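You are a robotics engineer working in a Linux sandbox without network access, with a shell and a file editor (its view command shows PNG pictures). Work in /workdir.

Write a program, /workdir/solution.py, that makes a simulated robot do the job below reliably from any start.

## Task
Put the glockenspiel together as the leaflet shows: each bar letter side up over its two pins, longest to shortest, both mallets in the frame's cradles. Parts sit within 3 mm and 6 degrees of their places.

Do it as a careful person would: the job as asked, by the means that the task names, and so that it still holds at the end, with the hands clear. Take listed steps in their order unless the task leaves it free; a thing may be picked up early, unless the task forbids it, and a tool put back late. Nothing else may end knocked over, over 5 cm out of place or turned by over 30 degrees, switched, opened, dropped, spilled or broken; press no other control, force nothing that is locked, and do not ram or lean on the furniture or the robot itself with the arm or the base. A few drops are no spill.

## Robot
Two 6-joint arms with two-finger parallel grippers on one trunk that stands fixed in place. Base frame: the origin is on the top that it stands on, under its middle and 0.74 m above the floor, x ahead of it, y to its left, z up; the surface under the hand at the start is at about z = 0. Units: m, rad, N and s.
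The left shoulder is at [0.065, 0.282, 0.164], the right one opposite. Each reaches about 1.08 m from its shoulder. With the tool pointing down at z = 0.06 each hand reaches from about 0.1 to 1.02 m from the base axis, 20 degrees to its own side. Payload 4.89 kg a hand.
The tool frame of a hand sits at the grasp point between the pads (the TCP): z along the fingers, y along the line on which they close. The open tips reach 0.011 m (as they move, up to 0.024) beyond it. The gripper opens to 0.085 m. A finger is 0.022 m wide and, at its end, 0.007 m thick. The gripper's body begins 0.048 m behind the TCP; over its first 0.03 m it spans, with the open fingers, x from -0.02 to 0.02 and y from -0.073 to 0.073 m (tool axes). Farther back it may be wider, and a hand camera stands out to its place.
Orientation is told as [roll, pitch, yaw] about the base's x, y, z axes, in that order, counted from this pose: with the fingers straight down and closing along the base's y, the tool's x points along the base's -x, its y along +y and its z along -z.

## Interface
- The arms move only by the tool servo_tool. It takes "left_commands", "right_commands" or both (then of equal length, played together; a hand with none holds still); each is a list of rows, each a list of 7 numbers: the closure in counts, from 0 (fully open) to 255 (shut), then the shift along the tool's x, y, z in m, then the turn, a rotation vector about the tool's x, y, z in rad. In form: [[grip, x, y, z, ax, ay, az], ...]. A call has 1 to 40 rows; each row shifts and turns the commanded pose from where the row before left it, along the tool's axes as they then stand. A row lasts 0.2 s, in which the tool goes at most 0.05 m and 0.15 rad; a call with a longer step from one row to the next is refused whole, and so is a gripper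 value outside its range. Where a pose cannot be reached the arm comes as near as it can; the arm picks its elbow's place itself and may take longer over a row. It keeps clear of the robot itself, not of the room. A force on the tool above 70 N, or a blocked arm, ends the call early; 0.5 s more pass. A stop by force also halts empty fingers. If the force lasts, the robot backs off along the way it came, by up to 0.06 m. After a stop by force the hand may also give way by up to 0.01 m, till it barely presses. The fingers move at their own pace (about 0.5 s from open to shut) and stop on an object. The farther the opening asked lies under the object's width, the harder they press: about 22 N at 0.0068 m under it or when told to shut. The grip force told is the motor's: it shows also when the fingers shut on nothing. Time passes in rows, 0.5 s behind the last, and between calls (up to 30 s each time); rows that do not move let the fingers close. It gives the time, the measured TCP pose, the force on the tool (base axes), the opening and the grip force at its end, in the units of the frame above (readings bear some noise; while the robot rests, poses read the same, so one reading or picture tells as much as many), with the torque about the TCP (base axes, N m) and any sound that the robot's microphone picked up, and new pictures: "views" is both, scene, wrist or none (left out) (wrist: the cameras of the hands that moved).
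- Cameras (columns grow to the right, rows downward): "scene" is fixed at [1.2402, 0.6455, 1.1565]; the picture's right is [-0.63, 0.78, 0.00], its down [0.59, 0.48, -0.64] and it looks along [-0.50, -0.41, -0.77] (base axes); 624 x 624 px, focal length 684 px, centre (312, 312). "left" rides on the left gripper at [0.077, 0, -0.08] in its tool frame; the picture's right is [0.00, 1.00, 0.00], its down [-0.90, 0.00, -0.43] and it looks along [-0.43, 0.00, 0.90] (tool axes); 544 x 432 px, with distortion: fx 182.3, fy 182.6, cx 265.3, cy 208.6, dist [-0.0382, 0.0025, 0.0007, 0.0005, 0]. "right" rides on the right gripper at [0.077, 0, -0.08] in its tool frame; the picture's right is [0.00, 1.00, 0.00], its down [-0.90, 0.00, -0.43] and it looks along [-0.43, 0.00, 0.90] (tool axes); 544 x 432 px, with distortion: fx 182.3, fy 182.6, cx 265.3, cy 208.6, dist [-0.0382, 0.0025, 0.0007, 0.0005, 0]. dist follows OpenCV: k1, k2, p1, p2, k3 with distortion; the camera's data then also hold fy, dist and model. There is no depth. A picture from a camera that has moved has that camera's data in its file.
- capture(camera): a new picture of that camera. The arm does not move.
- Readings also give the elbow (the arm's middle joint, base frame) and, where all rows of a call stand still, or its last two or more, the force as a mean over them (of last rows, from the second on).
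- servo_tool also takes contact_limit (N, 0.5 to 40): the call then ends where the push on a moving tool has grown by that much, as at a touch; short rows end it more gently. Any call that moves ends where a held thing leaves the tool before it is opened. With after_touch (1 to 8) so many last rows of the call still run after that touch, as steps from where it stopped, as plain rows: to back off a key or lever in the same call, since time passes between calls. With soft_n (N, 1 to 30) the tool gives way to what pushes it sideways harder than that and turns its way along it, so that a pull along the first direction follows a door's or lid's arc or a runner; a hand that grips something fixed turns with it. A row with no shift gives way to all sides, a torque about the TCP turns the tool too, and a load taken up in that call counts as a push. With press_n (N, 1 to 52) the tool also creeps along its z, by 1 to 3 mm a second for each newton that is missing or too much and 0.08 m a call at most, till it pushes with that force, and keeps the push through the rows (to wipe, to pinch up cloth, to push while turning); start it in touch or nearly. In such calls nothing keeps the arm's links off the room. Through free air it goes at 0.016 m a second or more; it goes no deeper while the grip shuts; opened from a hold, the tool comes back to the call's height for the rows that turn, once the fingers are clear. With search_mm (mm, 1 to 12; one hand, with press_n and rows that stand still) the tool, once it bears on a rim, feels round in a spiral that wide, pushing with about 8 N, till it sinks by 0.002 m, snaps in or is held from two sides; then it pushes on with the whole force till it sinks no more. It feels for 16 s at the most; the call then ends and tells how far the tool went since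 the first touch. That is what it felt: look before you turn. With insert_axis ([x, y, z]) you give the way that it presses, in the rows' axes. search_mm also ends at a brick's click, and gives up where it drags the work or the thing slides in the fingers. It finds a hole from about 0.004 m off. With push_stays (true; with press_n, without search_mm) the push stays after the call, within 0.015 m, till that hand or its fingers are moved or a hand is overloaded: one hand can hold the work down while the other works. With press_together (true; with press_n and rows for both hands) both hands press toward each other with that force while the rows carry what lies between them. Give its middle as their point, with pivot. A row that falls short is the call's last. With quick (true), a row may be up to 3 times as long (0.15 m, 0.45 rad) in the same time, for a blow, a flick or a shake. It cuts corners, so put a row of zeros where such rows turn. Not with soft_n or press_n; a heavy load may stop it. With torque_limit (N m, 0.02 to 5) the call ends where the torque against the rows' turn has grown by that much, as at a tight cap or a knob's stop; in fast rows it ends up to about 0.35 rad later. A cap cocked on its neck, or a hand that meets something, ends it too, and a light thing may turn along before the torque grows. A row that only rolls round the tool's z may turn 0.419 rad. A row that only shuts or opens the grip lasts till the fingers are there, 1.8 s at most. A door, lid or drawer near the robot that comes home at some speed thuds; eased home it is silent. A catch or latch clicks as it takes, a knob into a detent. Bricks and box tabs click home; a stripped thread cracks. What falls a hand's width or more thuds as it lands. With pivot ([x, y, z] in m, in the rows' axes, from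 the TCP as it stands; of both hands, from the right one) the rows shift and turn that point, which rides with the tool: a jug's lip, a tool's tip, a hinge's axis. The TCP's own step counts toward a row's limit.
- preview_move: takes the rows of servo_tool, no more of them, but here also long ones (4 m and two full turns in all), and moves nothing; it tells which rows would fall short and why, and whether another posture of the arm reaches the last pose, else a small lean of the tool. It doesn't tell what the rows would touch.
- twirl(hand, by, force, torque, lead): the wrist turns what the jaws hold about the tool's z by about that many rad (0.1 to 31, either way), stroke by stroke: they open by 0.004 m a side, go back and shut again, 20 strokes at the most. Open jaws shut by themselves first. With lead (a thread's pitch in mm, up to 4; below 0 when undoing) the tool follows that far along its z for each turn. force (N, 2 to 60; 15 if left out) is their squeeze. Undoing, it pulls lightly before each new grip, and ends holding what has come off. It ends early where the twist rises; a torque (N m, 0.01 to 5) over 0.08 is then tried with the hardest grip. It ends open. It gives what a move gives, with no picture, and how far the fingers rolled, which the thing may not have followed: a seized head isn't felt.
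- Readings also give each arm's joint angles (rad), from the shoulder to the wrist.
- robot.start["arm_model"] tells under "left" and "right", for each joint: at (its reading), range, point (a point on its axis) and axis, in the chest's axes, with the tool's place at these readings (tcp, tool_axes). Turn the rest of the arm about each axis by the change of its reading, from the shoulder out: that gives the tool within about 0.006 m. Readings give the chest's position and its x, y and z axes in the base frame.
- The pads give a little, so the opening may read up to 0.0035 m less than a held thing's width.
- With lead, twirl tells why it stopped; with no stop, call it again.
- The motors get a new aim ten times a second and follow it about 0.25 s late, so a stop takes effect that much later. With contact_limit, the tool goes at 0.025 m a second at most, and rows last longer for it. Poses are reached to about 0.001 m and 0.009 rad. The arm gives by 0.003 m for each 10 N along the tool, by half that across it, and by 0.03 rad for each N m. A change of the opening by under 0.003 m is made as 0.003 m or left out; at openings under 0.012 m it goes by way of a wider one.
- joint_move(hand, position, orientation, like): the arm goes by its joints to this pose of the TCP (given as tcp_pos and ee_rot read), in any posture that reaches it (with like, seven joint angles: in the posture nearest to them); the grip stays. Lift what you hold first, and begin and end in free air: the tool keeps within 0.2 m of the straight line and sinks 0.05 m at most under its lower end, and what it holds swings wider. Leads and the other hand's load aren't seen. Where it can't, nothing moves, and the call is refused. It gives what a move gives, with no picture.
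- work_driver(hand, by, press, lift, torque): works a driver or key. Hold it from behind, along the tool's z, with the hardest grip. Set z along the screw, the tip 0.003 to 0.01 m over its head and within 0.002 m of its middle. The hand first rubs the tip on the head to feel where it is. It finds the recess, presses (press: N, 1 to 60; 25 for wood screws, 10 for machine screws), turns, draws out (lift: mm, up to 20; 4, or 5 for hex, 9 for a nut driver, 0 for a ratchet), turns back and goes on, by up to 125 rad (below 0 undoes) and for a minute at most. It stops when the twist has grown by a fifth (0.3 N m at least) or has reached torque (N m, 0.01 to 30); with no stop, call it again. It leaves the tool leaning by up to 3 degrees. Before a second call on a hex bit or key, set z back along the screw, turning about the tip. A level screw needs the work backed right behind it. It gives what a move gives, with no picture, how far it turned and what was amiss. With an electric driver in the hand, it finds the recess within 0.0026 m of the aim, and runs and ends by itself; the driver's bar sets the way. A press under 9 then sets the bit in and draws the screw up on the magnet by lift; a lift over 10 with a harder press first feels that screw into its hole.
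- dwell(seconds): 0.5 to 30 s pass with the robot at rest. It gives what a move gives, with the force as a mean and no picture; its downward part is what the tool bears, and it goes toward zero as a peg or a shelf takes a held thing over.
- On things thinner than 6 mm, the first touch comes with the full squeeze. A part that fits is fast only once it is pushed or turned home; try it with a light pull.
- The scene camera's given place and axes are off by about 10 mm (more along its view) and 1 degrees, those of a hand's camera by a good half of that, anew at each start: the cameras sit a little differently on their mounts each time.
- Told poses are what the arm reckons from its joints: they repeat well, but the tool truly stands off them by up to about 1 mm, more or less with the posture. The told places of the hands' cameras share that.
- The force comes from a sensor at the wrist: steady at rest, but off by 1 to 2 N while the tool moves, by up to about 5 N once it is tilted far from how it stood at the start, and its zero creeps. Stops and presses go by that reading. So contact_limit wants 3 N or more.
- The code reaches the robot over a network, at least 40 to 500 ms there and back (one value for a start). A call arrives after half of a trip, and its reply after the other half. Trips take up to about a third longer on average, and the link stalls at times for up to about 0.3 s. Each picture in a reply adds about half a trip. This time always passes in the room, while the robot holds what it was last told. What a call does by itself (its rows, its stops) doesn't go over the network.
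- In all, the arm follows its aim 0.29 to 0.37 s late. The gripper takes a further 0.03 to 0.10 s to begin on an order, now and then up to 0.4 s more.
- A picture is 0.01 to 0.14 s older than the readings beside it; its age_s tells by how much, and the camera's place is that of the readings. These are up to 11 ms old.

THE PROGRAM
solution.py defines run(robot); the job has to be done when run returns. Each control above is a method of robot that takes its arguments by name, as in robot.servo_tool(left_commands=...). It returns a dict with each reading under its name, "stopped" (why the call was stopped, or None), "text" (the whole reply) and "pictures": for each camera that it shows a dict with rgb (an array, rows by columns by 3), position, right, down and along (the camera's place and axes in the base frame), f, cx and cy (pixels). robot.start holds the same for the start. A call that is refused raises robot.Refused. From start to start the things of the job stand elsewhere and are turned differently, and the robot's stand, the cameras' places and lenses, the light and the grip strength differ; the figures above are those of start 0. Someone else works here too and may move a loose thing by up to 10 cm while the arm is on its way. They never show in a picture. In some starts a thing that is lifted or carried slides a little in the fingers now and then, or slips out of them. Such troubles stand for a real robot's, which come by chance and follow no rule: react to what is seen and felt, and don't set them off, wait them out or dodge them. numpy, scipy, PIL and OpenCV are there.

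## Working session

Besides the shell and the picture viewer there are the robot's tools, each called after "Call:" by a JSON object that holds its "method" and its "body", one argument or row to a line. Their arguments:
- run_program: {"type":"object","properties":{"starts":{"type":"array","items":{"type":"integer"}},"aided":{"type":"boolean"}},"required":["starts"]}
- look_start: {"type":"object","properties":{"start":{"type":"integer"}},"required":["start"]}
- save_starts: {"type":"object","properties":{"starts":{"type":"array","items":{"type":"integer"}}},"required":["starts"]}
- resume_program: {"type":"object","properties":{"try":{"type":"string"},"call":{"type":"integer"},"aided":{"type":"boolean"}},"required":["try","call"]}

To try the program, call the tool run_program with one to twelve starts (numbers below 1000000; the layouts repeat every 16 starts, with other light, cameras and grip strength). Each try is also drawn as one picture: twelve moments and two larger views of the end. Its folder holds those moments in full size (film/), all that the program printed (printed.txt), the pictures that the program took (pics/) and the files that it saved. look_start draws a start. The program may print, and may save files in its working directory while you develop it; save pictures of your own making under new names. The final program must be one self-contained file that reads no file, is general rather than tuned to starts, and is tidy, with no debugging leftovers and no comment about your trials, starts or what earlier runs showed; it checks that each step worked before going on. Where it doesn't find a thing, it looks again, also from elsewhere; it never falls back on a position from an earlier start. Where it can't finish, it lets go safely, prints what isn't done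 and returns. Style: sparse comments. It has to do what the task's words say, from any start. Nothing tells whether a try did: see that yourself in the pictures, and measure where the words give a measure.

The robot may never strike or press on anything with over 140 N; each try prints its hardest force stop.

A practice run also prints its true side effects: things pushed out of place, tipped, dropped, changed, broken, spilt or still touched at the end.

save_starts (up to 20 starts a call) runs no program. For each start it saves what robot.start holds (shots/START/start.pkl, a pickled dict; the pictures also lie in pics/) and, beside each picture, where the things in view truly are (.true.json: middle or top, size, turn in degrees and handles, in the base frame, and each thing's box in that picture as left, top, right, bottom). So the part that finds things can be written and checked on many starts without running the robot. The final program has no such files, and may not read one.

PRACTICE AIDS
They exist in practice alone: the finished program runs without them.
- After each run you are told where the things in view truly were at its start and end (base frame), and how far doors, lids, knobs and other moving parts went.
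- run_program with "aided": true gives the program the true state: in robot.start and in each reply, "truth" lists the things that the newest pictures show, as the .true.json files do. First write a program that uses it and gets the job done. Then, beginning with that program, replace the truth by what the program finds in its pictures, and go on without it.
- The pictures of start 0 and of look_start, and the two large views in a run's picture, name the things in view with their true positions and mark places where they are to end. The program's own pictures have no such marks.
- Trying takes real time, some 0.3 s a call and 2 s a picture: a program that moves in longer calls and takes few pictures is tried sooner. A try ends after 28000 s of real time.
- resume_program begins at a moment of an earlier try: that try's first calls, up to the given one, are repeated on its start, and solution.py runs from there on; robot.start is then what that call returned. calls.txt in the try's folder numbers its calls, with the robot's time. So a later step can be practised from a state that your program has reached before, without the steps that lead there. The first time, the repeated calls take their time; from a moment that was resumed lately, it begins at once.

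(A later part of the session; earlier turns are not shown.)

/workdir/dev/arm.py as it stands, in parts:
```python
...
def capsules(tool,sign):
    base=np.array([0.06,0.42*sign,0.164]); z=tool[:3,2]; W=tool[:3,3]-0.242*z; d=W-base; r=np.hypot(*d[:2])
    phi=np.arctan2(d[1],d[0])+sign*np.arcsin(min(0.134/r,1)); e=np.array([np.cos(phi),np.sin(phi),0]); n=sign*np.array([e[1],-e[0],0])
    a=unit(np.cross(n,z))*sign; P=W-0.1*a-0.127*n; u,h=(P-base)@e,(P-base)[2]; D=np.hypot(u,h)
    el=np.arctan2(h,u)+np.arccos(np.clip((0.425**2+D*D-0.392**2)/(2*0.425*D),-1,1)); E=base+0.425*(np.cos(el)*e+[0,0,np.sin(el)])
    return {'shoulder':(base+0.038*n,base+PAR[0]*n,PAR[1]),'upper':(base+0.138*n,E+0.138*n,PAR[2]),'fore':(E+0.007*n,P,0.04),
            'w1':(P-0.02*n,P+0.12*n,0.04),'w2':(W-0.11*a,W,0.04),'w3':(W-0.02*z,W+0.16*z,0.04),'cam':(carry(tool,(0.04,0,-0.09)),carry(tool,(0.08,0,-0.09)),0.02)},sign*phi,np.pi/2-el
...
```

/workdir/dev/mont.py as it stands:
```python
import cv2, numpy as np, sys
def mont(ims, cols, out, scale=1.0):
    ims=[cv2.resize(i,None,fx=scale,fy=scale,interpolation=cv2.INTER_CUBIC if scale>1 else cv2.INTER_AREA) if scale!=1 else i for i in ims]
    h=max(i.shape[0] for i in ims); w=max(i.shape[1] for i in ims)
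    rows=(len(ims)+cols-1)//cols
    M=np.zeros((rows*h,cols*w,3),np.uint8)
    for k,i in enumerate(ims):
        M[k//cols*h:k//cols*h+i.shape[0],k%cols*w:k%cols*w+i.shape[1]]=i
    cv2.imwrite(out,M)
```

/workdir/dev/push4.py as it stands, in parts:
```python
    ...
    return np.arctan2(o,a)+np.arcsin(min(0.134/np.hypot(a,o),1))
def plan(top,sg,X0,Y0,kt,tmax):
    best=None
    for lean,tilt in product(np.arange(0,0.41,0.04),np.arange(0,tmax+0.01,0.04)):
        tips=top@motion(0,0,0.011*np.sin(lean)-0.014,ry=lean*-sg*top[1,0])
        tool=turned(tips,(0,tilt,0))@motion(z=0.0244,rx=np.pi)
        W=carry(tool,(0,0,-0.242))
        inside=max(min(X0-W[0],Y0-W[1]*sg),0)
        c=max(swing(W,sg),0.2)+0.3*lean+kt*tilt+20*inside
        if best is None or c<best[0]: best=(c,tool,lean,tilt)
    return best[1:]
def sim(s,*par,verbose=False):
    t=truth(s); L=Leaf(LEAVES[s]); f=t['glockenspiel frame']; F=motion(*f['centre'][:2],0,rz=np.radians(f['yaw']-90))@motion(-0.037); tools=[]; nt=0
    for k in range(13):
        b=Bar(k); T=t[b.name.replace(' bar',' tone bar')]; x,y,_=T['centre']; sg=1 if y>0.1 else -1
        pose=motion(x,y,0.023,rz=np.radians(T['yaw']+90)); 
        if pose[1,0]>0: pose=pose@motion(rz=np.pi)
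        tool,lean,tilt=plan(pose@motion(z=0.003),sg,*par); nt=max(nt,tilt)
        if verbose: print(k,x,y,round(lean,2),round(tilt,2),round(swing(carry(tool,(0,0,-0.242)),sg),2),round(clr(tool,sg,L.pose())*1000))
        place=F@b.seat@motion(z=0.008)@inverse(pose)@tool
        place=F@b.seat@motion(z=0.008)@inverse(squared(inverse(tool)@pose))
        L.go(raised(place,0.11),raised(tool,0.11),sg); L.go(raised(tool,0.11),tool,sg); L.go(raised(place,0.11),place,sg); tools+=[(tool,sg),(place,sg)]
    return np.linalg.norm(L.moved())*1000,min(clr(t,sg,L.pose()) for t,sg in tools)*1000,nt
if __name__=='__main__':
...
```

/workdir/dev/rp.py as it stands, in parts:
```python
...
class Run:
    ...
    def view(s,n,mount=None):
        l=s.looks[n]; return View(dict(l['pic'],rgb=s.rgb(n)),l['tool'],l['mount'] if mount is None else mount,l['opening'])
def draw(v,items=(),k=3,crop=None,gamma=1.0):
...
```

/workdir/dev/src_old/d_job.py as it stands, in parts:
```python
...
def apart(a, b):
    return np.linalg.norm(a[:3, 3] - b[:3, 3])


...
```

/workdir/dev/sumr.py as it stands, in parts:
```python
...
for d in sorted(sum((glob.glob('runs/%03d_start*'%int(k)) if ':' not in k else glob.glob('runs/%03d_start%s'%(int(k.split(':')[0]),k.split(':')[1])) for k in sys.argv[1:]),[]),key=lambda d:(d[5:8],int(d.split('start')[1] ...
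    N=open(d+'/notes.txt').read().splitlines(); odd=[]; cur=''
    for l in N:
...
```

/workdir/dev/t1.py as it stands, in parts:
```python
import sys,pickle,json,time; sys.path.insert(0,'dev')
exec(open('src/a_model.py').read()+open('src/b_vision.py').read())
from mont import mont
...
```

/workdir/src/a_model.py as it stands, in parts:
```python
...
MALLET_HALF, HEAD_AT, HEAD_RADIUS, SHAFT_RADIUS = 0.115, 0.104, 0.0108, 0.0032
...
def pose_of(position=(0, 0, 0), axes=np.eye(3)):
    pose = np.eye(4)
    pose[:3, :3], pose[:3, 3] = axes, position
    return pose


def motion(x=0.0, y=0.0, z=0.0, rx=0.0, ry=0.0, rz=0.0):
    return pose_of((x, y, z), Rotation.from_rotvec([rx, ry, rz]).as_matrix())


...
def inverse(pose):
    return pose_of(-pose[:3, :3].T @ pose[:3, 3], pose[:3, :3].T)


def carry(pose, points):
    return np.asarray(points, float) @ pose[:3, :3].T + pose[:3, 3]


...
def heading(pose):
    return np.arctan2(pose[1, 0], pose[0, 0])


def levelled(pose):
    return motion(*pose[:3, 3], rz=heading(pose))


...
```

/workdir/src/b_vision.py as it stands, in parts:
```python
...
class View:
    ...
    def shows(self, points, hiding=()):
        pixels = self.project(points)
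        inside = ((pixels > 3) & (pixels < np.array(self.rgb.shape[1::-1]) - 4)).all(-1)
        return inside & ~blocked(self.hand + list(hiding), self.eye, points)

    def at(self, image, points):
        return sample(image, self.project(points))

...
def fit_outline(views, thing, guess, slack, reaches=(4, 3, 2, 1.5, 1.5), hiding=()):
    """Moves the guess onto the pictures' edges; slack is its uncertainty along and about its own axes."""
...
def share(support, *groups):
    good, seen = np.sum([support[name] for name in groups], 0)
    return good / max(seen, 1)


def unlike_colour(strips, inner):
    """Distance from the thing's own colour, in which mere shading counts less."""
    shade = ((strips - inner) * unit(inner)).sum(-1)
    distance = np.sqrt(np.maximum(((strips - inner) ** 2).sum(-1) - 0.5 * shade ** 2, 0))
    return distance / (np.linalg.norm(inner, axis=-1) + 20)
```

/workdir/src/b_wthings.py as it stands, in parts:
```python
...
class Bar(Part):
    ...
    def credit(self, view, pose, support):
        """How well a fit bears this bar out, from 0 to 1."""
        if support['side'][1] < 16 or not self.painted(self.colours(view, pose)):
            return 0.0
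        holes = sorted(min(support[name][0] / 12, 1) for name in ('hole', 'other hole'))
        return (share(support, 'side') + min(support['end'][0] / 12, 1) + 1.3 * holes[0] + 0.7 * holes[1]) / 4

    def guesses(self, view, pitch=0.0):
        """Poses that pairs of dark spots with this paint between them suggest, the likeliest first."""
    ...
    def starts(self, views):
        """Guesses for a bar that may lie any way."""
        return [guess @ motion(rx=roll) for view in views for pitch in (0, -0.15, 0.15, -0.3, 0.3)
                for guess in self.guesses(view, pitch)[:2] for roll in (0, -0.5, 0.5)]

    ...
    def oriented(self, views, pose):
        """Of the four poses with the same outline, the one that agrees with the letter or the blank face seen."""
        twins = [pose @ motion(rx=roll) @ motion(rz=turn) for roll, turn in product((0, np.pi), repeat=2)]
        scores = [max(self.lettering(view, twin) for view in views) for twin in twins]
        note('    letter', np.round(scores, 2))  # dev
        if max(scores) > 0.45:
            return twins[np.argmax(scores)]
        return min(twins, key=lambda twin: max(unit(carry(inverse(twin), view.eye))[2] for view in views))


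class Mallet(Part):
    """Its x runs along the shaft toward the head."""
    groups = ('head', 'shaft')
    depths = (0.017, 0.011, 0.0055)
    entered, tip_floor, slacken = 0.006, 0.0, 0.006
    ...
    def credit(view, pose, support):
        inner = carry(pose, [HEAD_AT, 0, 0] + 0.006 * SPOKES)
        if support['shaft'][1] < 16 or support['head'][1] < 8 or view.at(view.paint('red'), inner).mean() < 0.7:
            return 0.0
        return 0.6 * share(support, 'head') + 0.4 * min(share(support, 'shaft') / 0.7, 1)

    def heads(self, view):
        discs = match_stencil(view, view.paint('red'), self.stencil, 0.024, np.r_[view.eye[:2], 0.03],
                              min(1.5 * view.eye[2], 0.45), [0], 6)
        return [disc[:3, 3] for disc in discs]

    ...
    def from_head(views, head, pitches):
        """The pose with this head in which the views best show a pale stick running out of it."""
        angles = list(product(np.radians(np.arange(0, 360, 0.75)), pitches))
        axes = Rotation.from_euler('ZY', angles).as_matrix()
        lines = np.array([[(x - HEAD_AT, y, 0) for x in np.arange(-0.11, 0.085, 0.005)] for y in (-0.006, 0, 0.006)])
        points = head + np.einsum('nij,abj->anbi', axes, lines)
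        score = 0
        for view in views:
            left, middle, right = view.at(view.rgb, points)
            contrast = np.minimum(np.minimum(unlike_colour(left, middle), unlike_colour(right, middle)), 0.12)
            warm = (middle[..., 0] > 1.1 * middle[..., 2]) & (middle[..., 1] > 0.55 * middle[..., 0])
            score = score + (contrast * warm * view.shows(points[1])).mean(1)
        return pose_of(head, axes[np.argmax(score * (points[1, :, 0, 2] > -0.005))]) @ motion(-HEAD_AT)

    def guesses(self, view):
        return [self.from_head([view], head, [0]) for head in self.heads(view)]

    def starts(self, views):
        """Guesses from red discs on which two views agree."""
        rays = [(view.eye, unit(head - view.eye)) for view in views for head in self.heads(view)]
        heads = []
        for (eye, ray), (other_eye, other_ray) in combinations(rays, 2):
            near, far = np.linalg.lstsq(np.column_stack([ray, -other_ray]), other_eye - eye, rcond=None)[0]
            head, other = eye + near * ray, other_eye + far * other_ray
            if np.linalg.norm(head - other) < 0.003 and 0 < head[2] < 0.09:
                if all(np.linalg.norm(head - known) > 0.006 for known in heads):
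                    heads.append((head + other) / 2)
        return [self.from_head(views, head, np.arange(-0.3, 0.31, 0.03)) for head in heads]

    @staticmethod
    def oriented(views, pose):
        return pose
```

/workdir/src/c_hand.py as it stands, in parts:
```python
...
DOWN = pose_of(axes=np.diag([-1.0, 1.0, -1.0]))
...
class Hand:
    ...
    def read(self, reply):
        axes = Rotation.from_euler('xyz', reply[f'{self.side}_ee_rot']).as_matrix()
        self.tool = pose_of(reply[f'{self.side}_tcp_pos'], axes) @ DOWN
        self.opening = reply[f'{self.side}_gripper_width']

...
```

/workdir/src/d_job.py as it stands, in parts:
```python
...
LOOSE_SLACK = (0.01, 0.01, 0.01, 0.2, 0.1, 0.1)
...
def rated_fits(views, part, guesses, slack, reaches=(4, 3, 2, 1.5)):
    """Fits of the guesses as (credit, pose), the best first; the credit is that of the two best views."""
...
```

```bash
cd /workdir; cat > /tmp/a.py <<'E'
import sys; sys.path.insert(0,'dev')
from push4 import *
def clr2(tool,sign,L):
    caps,phi,lift=capsules(tool,sign); out={}
    for k,(a,b,r) in caps.items():
        q=carry(inverse(L),np.linspace(a,b,40)); c=np.c_[0*q[:,0],np.clip(q[:,1],-W_/2,W_/2),np.clip(q[:,2],0,H_)]
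        out[k]=round(1000*(np.linalg.norm(q-c,axis=1).min()-r))
    return out
for key,s,mv in (('12:9',9,(0.024,0.007,-7.1)),('12:12',12,(0.022,0.002,-4))):
    R=Run(key); x,y,yaw=LEAVES[s]; L=motion(x+mv[0],y+mv[1],0,rz=yaw+np.radians(mv[2]))@motion(ry=-LEAN_)
    for n,c in R.calls.items():
        r=c['r']
        if 'left_commands' in c['kw'] and c['name']=='servo_tool' and n<260:
            t=pose_of(r['left_tcp_pos'],Rotation.from_euler('xyz',r['left_ee_rot']).as_matrix())@DOWN
            o=clr2(t,1,L); k=min(('w1','w2','w3','cam','fore'),key=o.get)
            if o[k]<25: print(key,n,r['left_tcp_pos'],r['left_ee_rot'],k,o[k],r['left_force'],(r['stopped'] or '')[:60])
E
python /tmp/a.py
```

```text
12:9 157 [0.266, 0.4415, 0.0382] [0.174, -0.366, 1.606] w2 17 [-0.3, -0.3, -0.8] 
12:9 158 [0.266, 0.4415, 0.0383] [0.174, -0.366, 1.606] w2 17 [-0.3, -0.4, -0.5] 
12:9 189 [0.3104, 0.4459, 0.0377] [0.0, -0.38, 1.672] w2 16 [0.0, -0.6, -0.6] 
12:9 190 [0.3103, 0.4459, 0.0378] [-0.002, -0.38, 1.672] w2 16 [-0.1, -0.1, 0.0] 
12:9 195 [0.3968, 0.1996, 0.0761] [-0.003, -0.382, -0.084] w2 23 [3.0, -0.4, 1.7] 
12:9 196 [0.3967, 0.201, 0.0753] [0.004, -0.375, -0.086] w2 24 [0.5, -0.2, -0.1] 
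12:12 142 [0.2788, 0.4268, 0.0845] [0.005, -0.363, 1.861] w2 24 [1.5, -0.8, 1.9] 
12:12 150 [0.2823, 0.4192, 0.0722] [0.007, -0.372, 1.862] w2 17 [1.2, -0.4, 1.3] stopped in row 2 (left hand): the arm was blocked (forearm o
12:12 152 [0.2796, 0.4272, 0.0844] [0.002, -0.363, 1.864] w2 24 [1.3, -0.8, 1.3] 
12:12 156 [0.2765, 0.4346, 0.071] [0.04, -0.369, 1.85] w2 17 [1.3, -0.3, 1.5] stopped in row 2 (left hand): the arm was blocked (forearm o
```

```bash
cd /workdir; sed -i 's/    return np.linalg.norm(L.moved())\*1000,min(clr/    if verbose: print(L.moved(),[(np.round(t[:3,3],2).tolist(),round(clr(t,sg,L.pose())*1000)) for t,sg in tools if clr(t,sg,L.pose())<0.035])\n&/; s/^        if verbose: print(k,x,y/        if verbose and lean>0.2: print(k,x,y/' dev/push4.py; python - <<'E'
import sys; sys.path.insert(0,'dev')
from push4 import *
for s in (0,4,7,9,12): print(s); sim(s,0.35,0.38,0.3,0.24,verbose=True)
E
```

```text
0
1 0.441 0.467 0.4 0.0 0.21 123
3 0.584 0.457 0.24 0.0 0.21 252
6 0.488 0.463 0.36 0.0 0.2 139
8 0.345 0.474 0.4 0.08 0.3 38
10 0.393 0.47 0.4 0.0 0.26 57
11 0.536 0.46 0.32 0.0 0.2 184
[ 0.01687096 -0.00259585] [([0.42, 0.15, 0.07], 24), ([0.42, 0.21, 0.07], 10), ([0.42, 0.24, 0.07], 27)]
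4
1 0.43 0.52 0.4 0.04 0.41 144
3 0.567 0.476 0.4 0.0 0.2 205
6 0.476 0.506 0.4 0.0 0.33 146
8 0.338 0.55 0.4 0.24 0.56 122
10 0.384 0.535 0.4 0.24 0.45 138
11 0.521 0.491 0.4 0.0 0.26 167
[ 0.00903909 -0.00834716] [([0.39, 0.11, 0.07], 25), ([0.39, 0.17, 0.07], 33), ([0.39, 0.23, 0.07], 23), ([0.39, 0.26, 0.07], 0)]
7
1 0.434 0.492 0.4 0.0 0.28 187
3 0.574 0.526 0.4 0.0 0.27 287
6 0.481 0.503 0.4 0.0 0.27 194
8 0.341 0.469 0.4 0.0 0.29 73
10 0.388 0.48 0.4 0.0 0.28 120
11 0.527 0.515 0.4 0.0 0.27 258
[ 0.01382045 -0.02339954] [([0.39, 0.12, 0.07], 27), ([0.38, 0.18, 0.07], 11), ([0.38, 0.24, 0.07], -3), ([0.37, 0.27, 0.07], 0)]
9
1 0.358 0.459 0.4 0.0 0.24 106
3 0.501 0.473 0.4 0.0 0.19 196
6 0.405 0.464 0.4 0.0 0.22 94
8 0.262 0.449 0.24 0.24 0.39 45
10 0.31 0.454 0.4 0.12 0.23 41
11 0.453 0.468 0.4 0.0 0.2 136
[ 0.03227419 -0.00307974] [([0.39, 0.08, 0.07], 23), ([0.4, 0.2, 0.07], 2), ([0.4, 0.23, 0.07], 3)]
12
1 0.369 0.463 0.4 0.0 0.25 104
3 0.506 0.505 0.4 0.0 0.26 219
6 0.414 0.477 0.4 0.0 0.26 110
8 0.277 0.435 0.4 0.2 0.19 30
10 0.323 0.449 0.4 0.0 0.24 27
11 0.46 0.491 0.4 0.0 0.26 153
[ 0.02108815 -0.00250278] [([0.28, 0.43, 0.04], 30), ([0.42, 0.13, 0.07], 15), ([0.33, 0.44, 0.04], 27), ([0.42, 0.19, 0.07], 18), ([0.42, 0.22, 0.07], 12)]
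```

```bash
cd /workdir; sed -i 's/def plan(top,sg,X0,Y0,kt,tmax):/def plan(top,sg,X0,Y0,kt,tmax,lmax):/; s/np.arange(0,0.41,0.04)/np.arange(0,lmax+0.01,0.04)/' dev/push4.py; python - <<'E'
import sys; sys.path.insert(0,'dev')
from push4 import *
for par in [(0.35,0.38,0.3,0.24,l) for l in (0,0.16,0.2,0.24,0.28,0.32)]+[(0.35,0.38,0.1,0.24,0.24),(0.35,0.38,0.1,0.32,0.24),(0.35,0.38,1,0.0,0.24),(0,0,1,0.0,0.24)]:
    r=np.array([sim(s,*par) for s in range(16)]); print(par)
    for row in r.T[:2]: print('   ',' '.join('%3.0f'%v for v in row))
E
```

```text
(0.35, 0.38, 0.3, 0.24, 0)
     23  27   0  28  29  23  37  29   6  48   3  17  31   3   0  16
     69  78  85  47  40 102  70  41 106  54  91  49  54  83  81  40
(0.35, 0.38, 0.3, 0.24, 0.16)
     19  27   0  28  27  23  32  29   6  38   0  15  27   3   0  16
     59  60  68  38  25  92  58  24  99  48  81  42  45  83  81  40
(0.35, 0.38, 0.3, 0.24, 0.2)
     18  27   0  28  26  23  30  29   6  38   0  15  26   3   0  16
     56  53  68  38  22  90  55  21  94  44  81  42  44  81  81  40
(0.35, 0.38, 0.3, 0.24, 0.24)
     17  27   0  28  25  23  29  29   6  37   0  15  25   3   0  16
     49  47  68  38  14  84  52  13  89  37  79  42  41  81  81  40
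(0.35, 0.38, 0.3, 0.24, 0.28)
     17  27   0  28  24  23  27  30   6  36   0  15  24   3   0  16
     38  40  68  38   5  79  44   2  89  30  74  42  39  81  81  40
(0.35, 0.38, 0.3, 0.24, 0.32)
     17  27   0  28  21  23  25  26   6  35   0  15  23   3   0  16
     27  40  68  38  -0  79  37  -0  89  20  74  42  31  81  81  40
(0.35, 0.38, 0.1, 0.24, 0.24)
     18  27   0  28  26  23  30  29   6  37   0  15  27   3   0  16
     53  59  68  38  28  85  63  -0  96  30  81  42  26  83  81  40
(0.35, 0.38, 0.1, 0.32, 0.24)
     18  27   0  28  24  23  28  29   6  39   0  15  28   3   0  16
     53  59  68  38  35  85  69  -0  95  26  81  42  18  83  81  40
(0.35, 0.38, 1, 0.0, 0.24)
     17  27   0  28  31  23  37  29   6  42   4  15  23   3   0  16
     48  47  68  38   2  79  36  13 104  -0  77  42  -0  78  81  40
(0, 0, 1, 0.0, 0.24)
     17  27   0  28  31  23  37  29   6  42   0  15  23   3   0  16
     48  47  67  38   2  79  36  13  87  -0  79  42  -1  58  81  40
```

```bash
cd /workdir; python - <<'E'
import re
def sub(f,a,b,cnt=1):
    s=open(f).read(); assert a in s,(f,a); open(f,'w').write(s.replace(a,b,cnt))
T='src/b_wthings.py'; J='src/d_job.py'; H='src/c_hand.py'
sub(T,"""        return [self.from_head(views, head, np.arange(-0.3, 0.31, 0.03)) for head in heads]

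    @staticmethod
    def oriented(views, pose):
        return pose
""","""        return [self.from_head(views, head, pitches) for head in heads
                for pitches in ([0], np.arange(-0.3, 0.31, 0.03))]

    @staticmethod
    def choose(views, rated, seat):
        \"\"\"Pale on pale wood, the shaft is easily mistaken: rather a level mallet, and one that points the right way.\"\"\"
        _, pose = max(rated, key=lambda entry: entry[0] + 0.1 * (abs(entry[1][2, 0]) < 0.03)
                      + 0.3 * (entry[1][:3, 0] @ seat[:3, 0] > 0))
        return levelled(pose) @ motion(ry=-np.arcsin(pose[2, 0]))
""")
sub(T,"return 0.6 * share(support, 'head') + 0.4 * min(share(support, 'shaft') / 0.7, 1)","return 0.72 * share(support, 'head') + 0.28 * min(share(support, 'shaft') / 0.8, 1)")
sub(T,"""for view in views))


class Mallet""","""for view in views))

    def choose(self, views, rated, seat):
        return self.oriented(views, rated[0][1])


class Mallet""")
E
cat > dev/ms.py <<'E'
import sys; sys.path.insert(0,'dev')
from rp import *
for key in sys.argv[1:]:
    R=Run(key); ns=[int(l[1:l.index(']')]) for l in open(R.dir+'/notes.txt') if 'survey' in l and 'mallet' in l]
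    for n in ns[:9]:
        L=[k for k in R.looks if k<=n][-3:]; vs=[R.view(k) for k in L]; m=Mallet(0)
        tr={}
        for k in L:
            for t in R.calls[k]['r'].get('truth',[]):
                if 'mallet' in t['name']: tr[t['yaw']>0]=t
        t0=time.time(); rated=[(c,p) for c,p in rated_fits(vs,m,m.starts(vs),LOOSE_SLACK)]; out=[]
        for sg in (-1,1):
            p=m.choose(vs,[r for r in rated if r[0]>0.75],motion(rz=sg*np.pi/2)); t=tr.get(heading(p)>0)
            c=max(c for c,q in rated if apart(p,q)<1e-6)
            if t: out.append(f"c{c:.2f} x{t['centre'][0]} d{np.round((p[:3,3]-t['centre'])*1000).astype(int)} yaw{np.degrees(heading(p))-t['yaw']:.1f} p{p[2,0]:.3f}")
        print(key,n,out,'false',round(max([c for c,p in rated if all(np.linalg.norm(p[:3,3]-t['centre'])>0.03 for t in tr.values())],default=0),2),round(time.time()-t0,1))
E
python dev/ms.py 12:3 12:9 12:12
```

```text
12:3 223 ['c1.00 x0.599 d[0 0 1] yaw0.0 p0.001', 'c0.94 x0.636 d[0 1 2] yaw-0.0 p-0.007'] false 0.49 15.3
12:3 239 ['c0.89 x0.501 d[0 0 2] yaw0.1 p0.004', 'c0.89 x0.501 d[0 0 2] yaw0.1 p0.004'] false 0.38 8.2
12:3 255 ['c0.99 x0.5 d[1 0 2] yaw0.5 p-0.007', 'c0.99 x0.5 d[1 0 2] yaw0.5 p-0.007'] false 0.44 11.8
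12:3 261 ['c0.86 x0.5 d[1 0 2] yaw0.5 p-0.003', 'c0.99 x0.636 d[0 1 2] yaw-0.1 p-0.008'] false 0.47 14.8
12:3 277 ['c0.96 x0.5 d[0 0 2] yaw0.5 p-0.010', 'c0.94 x0.532 d[ 4  1 -8] yaw2.4 p0.082'] false 0.43 13.4
12:3 293 ['c0.94 x0.502 d[0 0 2] yaw0.1 p-0.009', 'c0.89 x0.533 d[0 0 3] yaw0.2 p-0.007'] false 0.44 10.7
12:3 309 ['c0.96 x0.503 d[ 0 -1  2] yaw-0.0 p-0.008', 'c0.99 x0.534 d[1 0 2] yaw0.4 p-0.001'] false 0.46 11.1
12:3 325 ['c1.00 x0.504 d[ 0 -1  2] yaw0.0 p-0.009', 'c0.93 x0.535 d[  6   0 -11] yaw2.9 p0.115'] false 0.44 15.7
12:3 336 ['c0.97 x0.504 d[ 0 -1  2] yaw0.2 p-0.007', 'c0.92 x0.536 d[ 4  0 -7] yaw2.2 p0.081'] false 0.47 10.6
12:9 264 ['c1.00 x0.614 d[-1  0  0] yaw0.6 p0.006', 'c0.76 x0.651 d[0 1 1] yaw0.4 p-0.008'] false 0.43 14.0
12:9 280 ['c0.92 x0.484 d[-1  0  1] yaw-0.0 p0.005', 'c0.92 x0.484 d[-1  0  1] yaw-0.0 p0.005'] false 0.49 10.9
12:9 296 ['c0.86 x0.475 d[0 0 1] yaw0.5 p0.005', 'c0.86 x0.475 d[0 0 1] yaw0.5 p0.005'] false 0.44 11.2
12:9 315 ['c1.00 x0.614 d[-1  1  1] yaw-0.1 p0.004', 'c1.00 x0.614 d[-1  1  1] yaw-0.1 p0.004'] false 0.38 8.0
12:9 331 ['c0.83 x0.469 d[0 0 1] yaw0.2 p0.005', 'c0.83 x0.469 d[0 0 1] yaw0.2 p0.005'] false 0.4 12.2
12:9 355 ['c0.86 x0.462 d[-1  0  1] yaw-0.1 p0.006', 'c0.76 x0.651 d[-3  1  4] yaw-0.9 p-0.017'] false 0.48 13.2
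12:9 374 ['c1.00 x0.614 d[-1  0  1] yaw0.4 p0.006', 'c1.00 x0.614 d[-1  0  1] yaw0.4 p0.006'] false 0.45 7.5
12:9 380 ['c0.97 x0.614 d[-1  0  1] yaw0.5 p0.003', 'c0.97 x0.614 d[-1  0  1] yaw0.5 p0.003'] false 0.61 7.2
12:9 396 ['c0.89 x0.494 d[ 3  1 -8] yaw1.7 p0.077', 'c0.89 x0.494 d[ 3  1 -8] yaw1.7 p0.077'] false 0.58 11.9
12:12 243 ['c0.96 x0.617 d[ 0 -1  2] yaw0.1 p-0.003', 'c0.99 x0.653 d[0 0 3] yaw-0.2 p-0.017'] false 0.42 9.7
12:12 259 ['c0.99 x0.506 d[0 0 1] yaw0.5 p0.004', 'c0.99 x0.506 d[0 0 1] yaw0.5 p0.004'] false 0.51 15.4
12:12 278 ['c0.96 x0.616 d[ 1 -1  2] yaw0.2 p-0.004', 'c0.98 x0.653 d[1 0 2] yaw0.2 p-0.004'] false 0.47 7.0
12:12 294 ['c0.93 x0.494 d[ 0 -1  1] yaw0.0 p0.003', 'c0.85 x0.653 d[2 0 1] yaw1.1 p0.013'] false 0.5 14.5
12:12 313 ['c0.98 x0.617 d[ 0 -1  2] yaw0.5 p-0.004', 'c0.98 x0.653 d[ 0 -1  3] yaw0.0 p-0.019'] false 0.29 8.2
12:12 329 ['c0.90 x0.494 d[0 0 2] yaw0.1 p-0.007', 'c0.90 x0.494 d[0 0 2] yaw0.1 p-0.007'] false 0.47 12.4
12:12 345 ['c0.94 x0.477 d[ 0 -1  2] yaw0.4 p-0.003', 'c0.81 x0.654 d[ 5  1 -3] yaw2.2 p0.038'] false 0.6 12.5
12:12 351 ['c0.99 x0.654 d[1 0 2] yaw0.0 p-0.008', 'c0.99 x0.654 d[1 0 2] yaw0.0 p-0.008'] false 0.32 8.3
12:12 370 ['c0.94 x0.654 d[ 0 -1  3] yaw-0.4 p-0.015', 'c0.94 x0.654 d[ 0 -1  3] yaw-0.4 p-0.015'] false 0.39 8.7
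```

```bash
cd /workdir; python - <<'E'
import glob,re,numpy as np
v=[]
for f in glob.glob('runs/009*/notes.txt')+glob.glob('runs/012*/notes.txt'):
    for l in open(f):
        m=re.search(r"refit.*'felt': \((\d+), (\d+)\), 'pin': \((\d+), (\d+)\)",l)
        if m: a=list(map(int,m.groups())); v.append((round(a[2]/max(a[3],1),2),round(a[0]/max(a[1],1),2),f[5:16],l[:6]))
v.sort(); print(len(v)); print(v[:24]); print(np.percentile([x[0] for x in v],[10,25,50]))
E
```

```text
278
[(0.01, 0.08, '012_start9/', '[589] '), (0.03, 0.24, '012_start12', '[300] '), (0.03, 0.27, '012_start12', '[357] '), (0.04, 0.2, '012_start12', '[265] '), (0.04, 0.23, '012_start9/', '[554] '), (0.12, 0.09, '012_start9/', '[302] '), (0.12, 0.12, '012_start9/', '[361] '), (0.41, 0.03, '012_start9/', '[337] '), (0.51, 0.0, '012_start9/', '[341] '), (0.55, 0.09, '012_start9/', '[522] '), (0.62, 0.58, '009_start10', '[83]  '), (0.64, 0.57, '009_start11', '[166] '), (0.64, 0.62, '009_start13', '[41]  '), (0.65, 0.58, '009_start14', '[56]  '), (0.65, 0.58, '012_start3/', '[44]  '), (0.65, 0.6, '009_start10', '[53]  '), (0.65, 0.61, '009_start10', '[127] '), (0.65, 0.63, '009_start15', '[86]  '), (0.65, 0.65, '012_start3/', '[74]  '), (0.66, 0.56, '009_start11', '[259] '), (0.66, 0.58, '009_start10', '[51]  '), (0.66, 0.59, '009_start13', '[71]  '), (0.66, 0.6, '009_start8/', '[86]  '), (0.66, 0.63, '009_start11', '[56]  ')]
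[0.677 0.77  0.83 ]
```

```bash
cd /workdir; cat > dev/ed.py <<'E'
T='src/b_wthings.py'; J='src/d_job.py'; H='src/c_hand.py'; V='src/b_vision.py'; M='src/a_model.py'
def sub(f,a,b,cnt=1):
    s=open(f).read(); assert a in s,(f,a); open(f,'w').write(s.replace(a,b,cnt))
def between(f,a,b,new):
    s=open(f).read(); i=s.index(a); j=s.index(b,i); open(f,'w').write(s[:i]+new+s[j:])
E
cat > /tmp/a.py <<'E'
import sys; sys.path.insert(0,'dev')
from rp import *
data=[]
for key in ('12:3','12:9','12:12'):
    R=Run(key); ns=[int(l[1:l.index(']')]) for l in open(R.dir+'/notes.txt') if 'survey' in l and 'mallet' in l]
    for n in ns[:14]:
        L=[k for k in R.looks if k<=n][-3:]; vs=[R.view(k) for k in L]; tr={}
        for k in L:
            for t in R.calls[k]['r'].get('truth',[]):
                if 'mallet' in t['name']: tr[t['yaw']>0]=t
        m=Mallet(0); heads=[]
        fh=m.from_head; m.from_head=lambda v,h,p: heads.append(h)
        m.starts(vs)
        for t in tr.values():
            P=motion(*t['centre'],rz=np.radians(t['yaw'])); h=carry(P,(HEAD_AT,0,0))
            hs=[x for x in heads if np.linalg.norm(x-h)<0.007]
            if hs: data.append((key,n,vs,hs[0],t))
            else: print('no head',key,n,t['centre'])
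print(len(data))
angles=list(product(np.radians(np.arange(-12,12.1,0.5)),np.arange(-0.3,0.31,0.02)))
res={}
for key,n,vs,head,t in data:
    A=np.array(angles)+[np.radians(t['yaw']),0]; axes=Rotation.from_euler('ZY',A).as_matrix()
    lines=np.array([[(x-HEAD_AT,y,0) for x in np.arange(-0.11,0.085,0.005)] for y in (-0.006,0,0.006)])
    points=head+np.einsum('nij,abj->anbi',axes,lines); C=0; Mo=0; Mc=0
    for view in vs:
        left,middle,right=view.at(view.rgb,points); sh=view.shows(points[1])
        contrast=np.minimum(np.minimum(unlike_colour(left,middle),unlike_colour(right,middle)),0.12)
        warm=(middle[...,0]>1.1*middle[...,2])&(middle[...,1]>0.55*middle[...,0])
        C=C+(contrast*warm*sh).mean(1)
        Mo=Mo+(unlike_colour(middle,np.median(middle,1,keepdims=True))*sh).mean(1)
        Mc=Mc+(unlike_colour(middle[:,1:],middle[:,:-1])*sh[:,1:]*sh[:,:-1]).mean(1)
    for name,s in (('c',C),('c-.5m',C-.5*Mo),('c-m',C-Mo),('c-.5d',C-.5*Mc),('c-d',C-Mc),('c-2d',C-2*Mc)):
        a=np.array(angles)[np.argmax(np.where(points[1,:,0,2]>-0.005,s,-9))]; res.setdefault(name,[]).append((np.degrees(a[0]),a[1]))
for k,v in res.items():
    v=np.abs(np.array(v)); print(k,np.percentile(v[:,0],[50,90,100]).round(1),np.percentile(v[:,1],[50,90,100]).round(3),(v[:,1]>0.05).sum())
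E
python /tmp/a.py
```

```text
no head 12:3 239 [0.636, -0.005, 0.031]
no head 12:3 255 [0.636, -0.005, 0.031]
no head 12:3 325 [0.504, -0.012, 0.032]
no head 12:3 374 [0.506, -0.012, 0.032]
no head 12:9 280 [0.651, 0.086, 0.031]
no head 12:9 296 [0.651, 0.086, 0.031]
no head 12:9 331 [0.651, 0.086, 0.031]
no head 12:9 355 [0.651, 0.086, 0.031]
no head 12:12 329 [0.494, 0.072, 0.032]
no head 12:12 404 [0.479, 0.073, 0.032]
no head 12:12 436 [0.483, 0.074, 0.032]
67
c [1.  3.2 6.5] [0.02 0.12 0.14] 23
c-.5m [0.5 3.  3.5] [0.02 0.12 0.16] 12
c-m [0.5 1.  1.5] [0.02 0.04 0.04] 0
c-.5d [0.5 3.2 4. ] [0.02 0.12 0.16] 19
c-d [0.5 1.9 4. ] [0.02  0.084 0.16 ] 9
c-2d [0.5 1.  1.5] [0.02 0.04 0.04] 0
```

```bash
cd /workdir; python - <<'E'
import sys; sys.path.insert(0,'dev')
from ed import *
between(T,"            left, middle, right = view.at","    def guesses(self, view):\n        return [self.from_head","""            left, middle, right = view.at(view.rgb, points)
            contrast = np.minimum(np.minimum(unlike_colour(left, middle), unlike_colour(right, middle)), 0.12)
            warm = (middle[..., 0] > 1.1 * middle[..., 2]) & (middle[..., 1] > 0.55 * middle[..., 0])
            mottle = np.minimum(unlike_colour(middle, np.median(middle, 1, keepdims=True)), MC)
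            score = score + ((contrast * warm - MW * mottle + MB) * view.shows(points[1])).mean(1)
        return pose_of(head, axes[np.argmax(score - 9 * (points[1, :, 0, 2] < -0.005))]) @ motion(-HEAD_AT)

""")
sub(T,"""        return [self.from_head(views, head, pitches) for head in heads
                for pitches in ([0], np.arange(-0.3, 0.31, 0.03))]""","""        return [self.from_head(views, head, np.arange(-0.3, 0.31, 0.03)) for head in heads]""")
E
cat > dev/ms.py <<'E'
import sys; sys.path.insert(0,'dev')
import rp
from rp import *
data=[]
for key in sys.argv[2:]:
    R=Run(key); ns=[int(l[1:l.index(']')]) for l in open(R.dir+'/notes.txt') if 'survey' in l and 'mallet' in l]
    for n in ns[:11]:
        L=[k for k in R.looks if k<=n][-3:]; vs=[R.view(k) for k in L]; tr={}
        for k in L:
            for t in R.calls[k]['r'].get('truth',[]):
                if 'mallet' in t['name']: tr[t['yaw']>0]=t
        data.append((key,n,vs,tr))
for par in eval(sys.argv[1]):
    rp.MC,rp.MW,rp.MB=par; E=[]; t0=time.time(); print(par)
    for key,n,vs,tr in data:
        m=Mallet(0); rated=[(c,p) for c,p in rated_fits(vs,m,m.starts(vs),LOOSE_SLACK)]
        for sg in (-1,1):
            t=tr.get(sg>0)
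            if not t or abs(t['centre'][0]-vs[0].tool[0,3])>0.09: continue
            ok=[r for r in rated if r[0]>0.75]
            if not ok: print('  none',key,n); continue
            p=m.choose(vs,ok,motion(rz=sg*np.pi/2)); c=max(c for c,q in rated if apart(p,q)<1e-6)
            e=[*((p[:3,3]-t['centre'])*1000),np.degrees(heading(p))-t['yaw'],np.degrees(p[2,0]),c]
            if abs(e[3])>1.5 or abs(e[4])>2: print('  ',key,n,t['centre'],np.round(e,1),[(round(c,2),np.round(q[:3,3],3).tolist()) for c,q in rated[:3]])
            else: E.append(e)
    E=np.array(E); print('  n',len(E),'min',E.min(0).round(2),'max',E.max(0).round(2),round(time.time()-t0))
E
python dev/ms.py "[(9,1,0.05),(0.4,1.5,0.1)]" 12:3 12:9 12:12
```

```text
Still running in the background as job /tmp/bash_jobs.1000/5eb5740ed3d4 (pid 4148).
```

```bash
cd /workdir; sleep 200; cat /tmp/bash_jobs.1000/5eb5740ed3d4/stdout | cut -c1-220
```

```text
(9, 1, 0.05)
   12:3 358 [0.536, -0.012, 0.032] [ 4.3  0.6 -7.6  2.3  4.8  0.9] [(np.float64(0.99), [0.504, -0.013, 0.034]), (np.float64(0.94), [0.54, -0.011, 0.024]), (np.float64(0.32), [0.306, 0.076, 0.048])]
   12:9 315 [0.651, 0.086, 0.031] [ -37.9    3.6    0.7 -180.1    0.2    1. ] [(np.float64(1.0), [0.613, 0.09, 0.032]), (np.float64(0.73), [0.651, 0.087, 0.032]), (np.float64(0.33), [0.439, 0.203, 0.023])]
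   12:9 374 [0.651, 0.086, 0.031] [ -37.6    2.7    0.7 -179.6    0.4    1. ] [(np.float64(1.0), [0.613, 0.089, 0.032]), (np.float64(0.72), [0.651, 0.087, 0.032]), (np.float64(0.36), [0.431, 0.003, 0.033])]
   12:9 380 [0.651, 0.086, 0.031] [ -37.6    2.7    0.7 -179.5    0.2    1. ] [(np.float64(1.0), [0.613, 0.089, 0.032]), (np.float64(0.64), [0.651, 0.087, 0.032]), (np.float64(0.38), [0.43, 0.003, 0.032])]
  n 46 min [-0.94 -1.14  0.39 -0.47 -1.08  0.76] max [0.92 1.39 3.26 0.61 0.43 1.  ] 346
(0.4, 1.5, 0.1)
   12:9 315 [0.651, 0.086, 0.031] [ -37.9    3.6    0.7 -180.1    0.2    1. ] [(np.float64(1.0), [0.613, 0.09, 0.032]), (np.float64(0.73), [0.651, 0.087, 0.032]), (np.float64(0.33), [0.439, 0.203, 0.023])]
   12:9 374 [0.651, 0.086, 0.031] [ -37.6    2.7    0.7 -179.6    0.4    1. ] [(np.float64(1.0), [0.613, 0.089, 0.032]), (np.float64(0.72), [0.651, 0.087, 0.032]), (np.float64(0.35), [0.416, 0.007, 0.019])]
   12:9 380 [0.651, 0.086, 0.031] [ -37.6    2.7    0.7 -179.5    0.2    1. ] [(np.float64(1.0), [0.613, 0.089, 0.032]), (np.float64(0.64), [0.651, 0.087, 0.032]), (np.float64(0.42), [0.424, 0.004, 0.027])]
  n 47 min [-0.94 -1.14  0.39 -0.47 -1.08  0.76] max [0.92 1.39 3.26 0.61 0.43 1.  ] 368
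```

```bash
cd /workdir; python - <<'E'
import sys; sys.path.insert(0,'dev')
from ed import *
sub(T,"keepdims=True)), MC)","keepdims=True)), 0.4)")
sub(T,"- MW * mottle + MB)","- 1.5 * mottle + 0.1)")
E
cat > /tmp/a.py <<'E'
import sys; sys.path.insert(0,'dev')
from rp import *
R=Run('12:9')
ns=[n for n in R.looks if n<=380][-3:]
vs=[R.view(n) for n in ns]
m=Mallet(1)
st=m.starts(vs); st=[p for p in st if p[0,3]>0.6]
ps=[]
for g in st:
    f=fit_outline(vs,m,g,LOOSE_SLACK,(4,3,2,1.5)); print(np.round(f.pose[:3,3],4),f.support,[m.credit(v,f.pose,s) for v,s in zip(vs,f.support)]); ps.append(f.pose)
mont([draw(v,[(m,p) for p in ps],k=2,crop=(100,0,444,330)) for v in vs],3,'v/a.png',1)
E
python /tmp/a.py
```

```text
[0.6134 0.0887 0.0317] [{'head': (13, 13), 'shaft': (64, 78)}, {'head': (12, 13), 'shaft': (74, 78)}, {'head': (13, 13), 'shaft': (69, 78)}] [np.float64(1.0), np.float64(0.9446153846153846), np.float64(1.0)]
[0.6511 0.087  0.0322] [{'head': (9, 13), 'shaft': (61, 78)}, {'head': (7, 8), 'shaft': (65, 76)}, {'head': (4, 13), 'shaft': (74, 78)}] [np.float64(0.7721794871794871), 0.0, np.float64(0.5015384615384616)]
```

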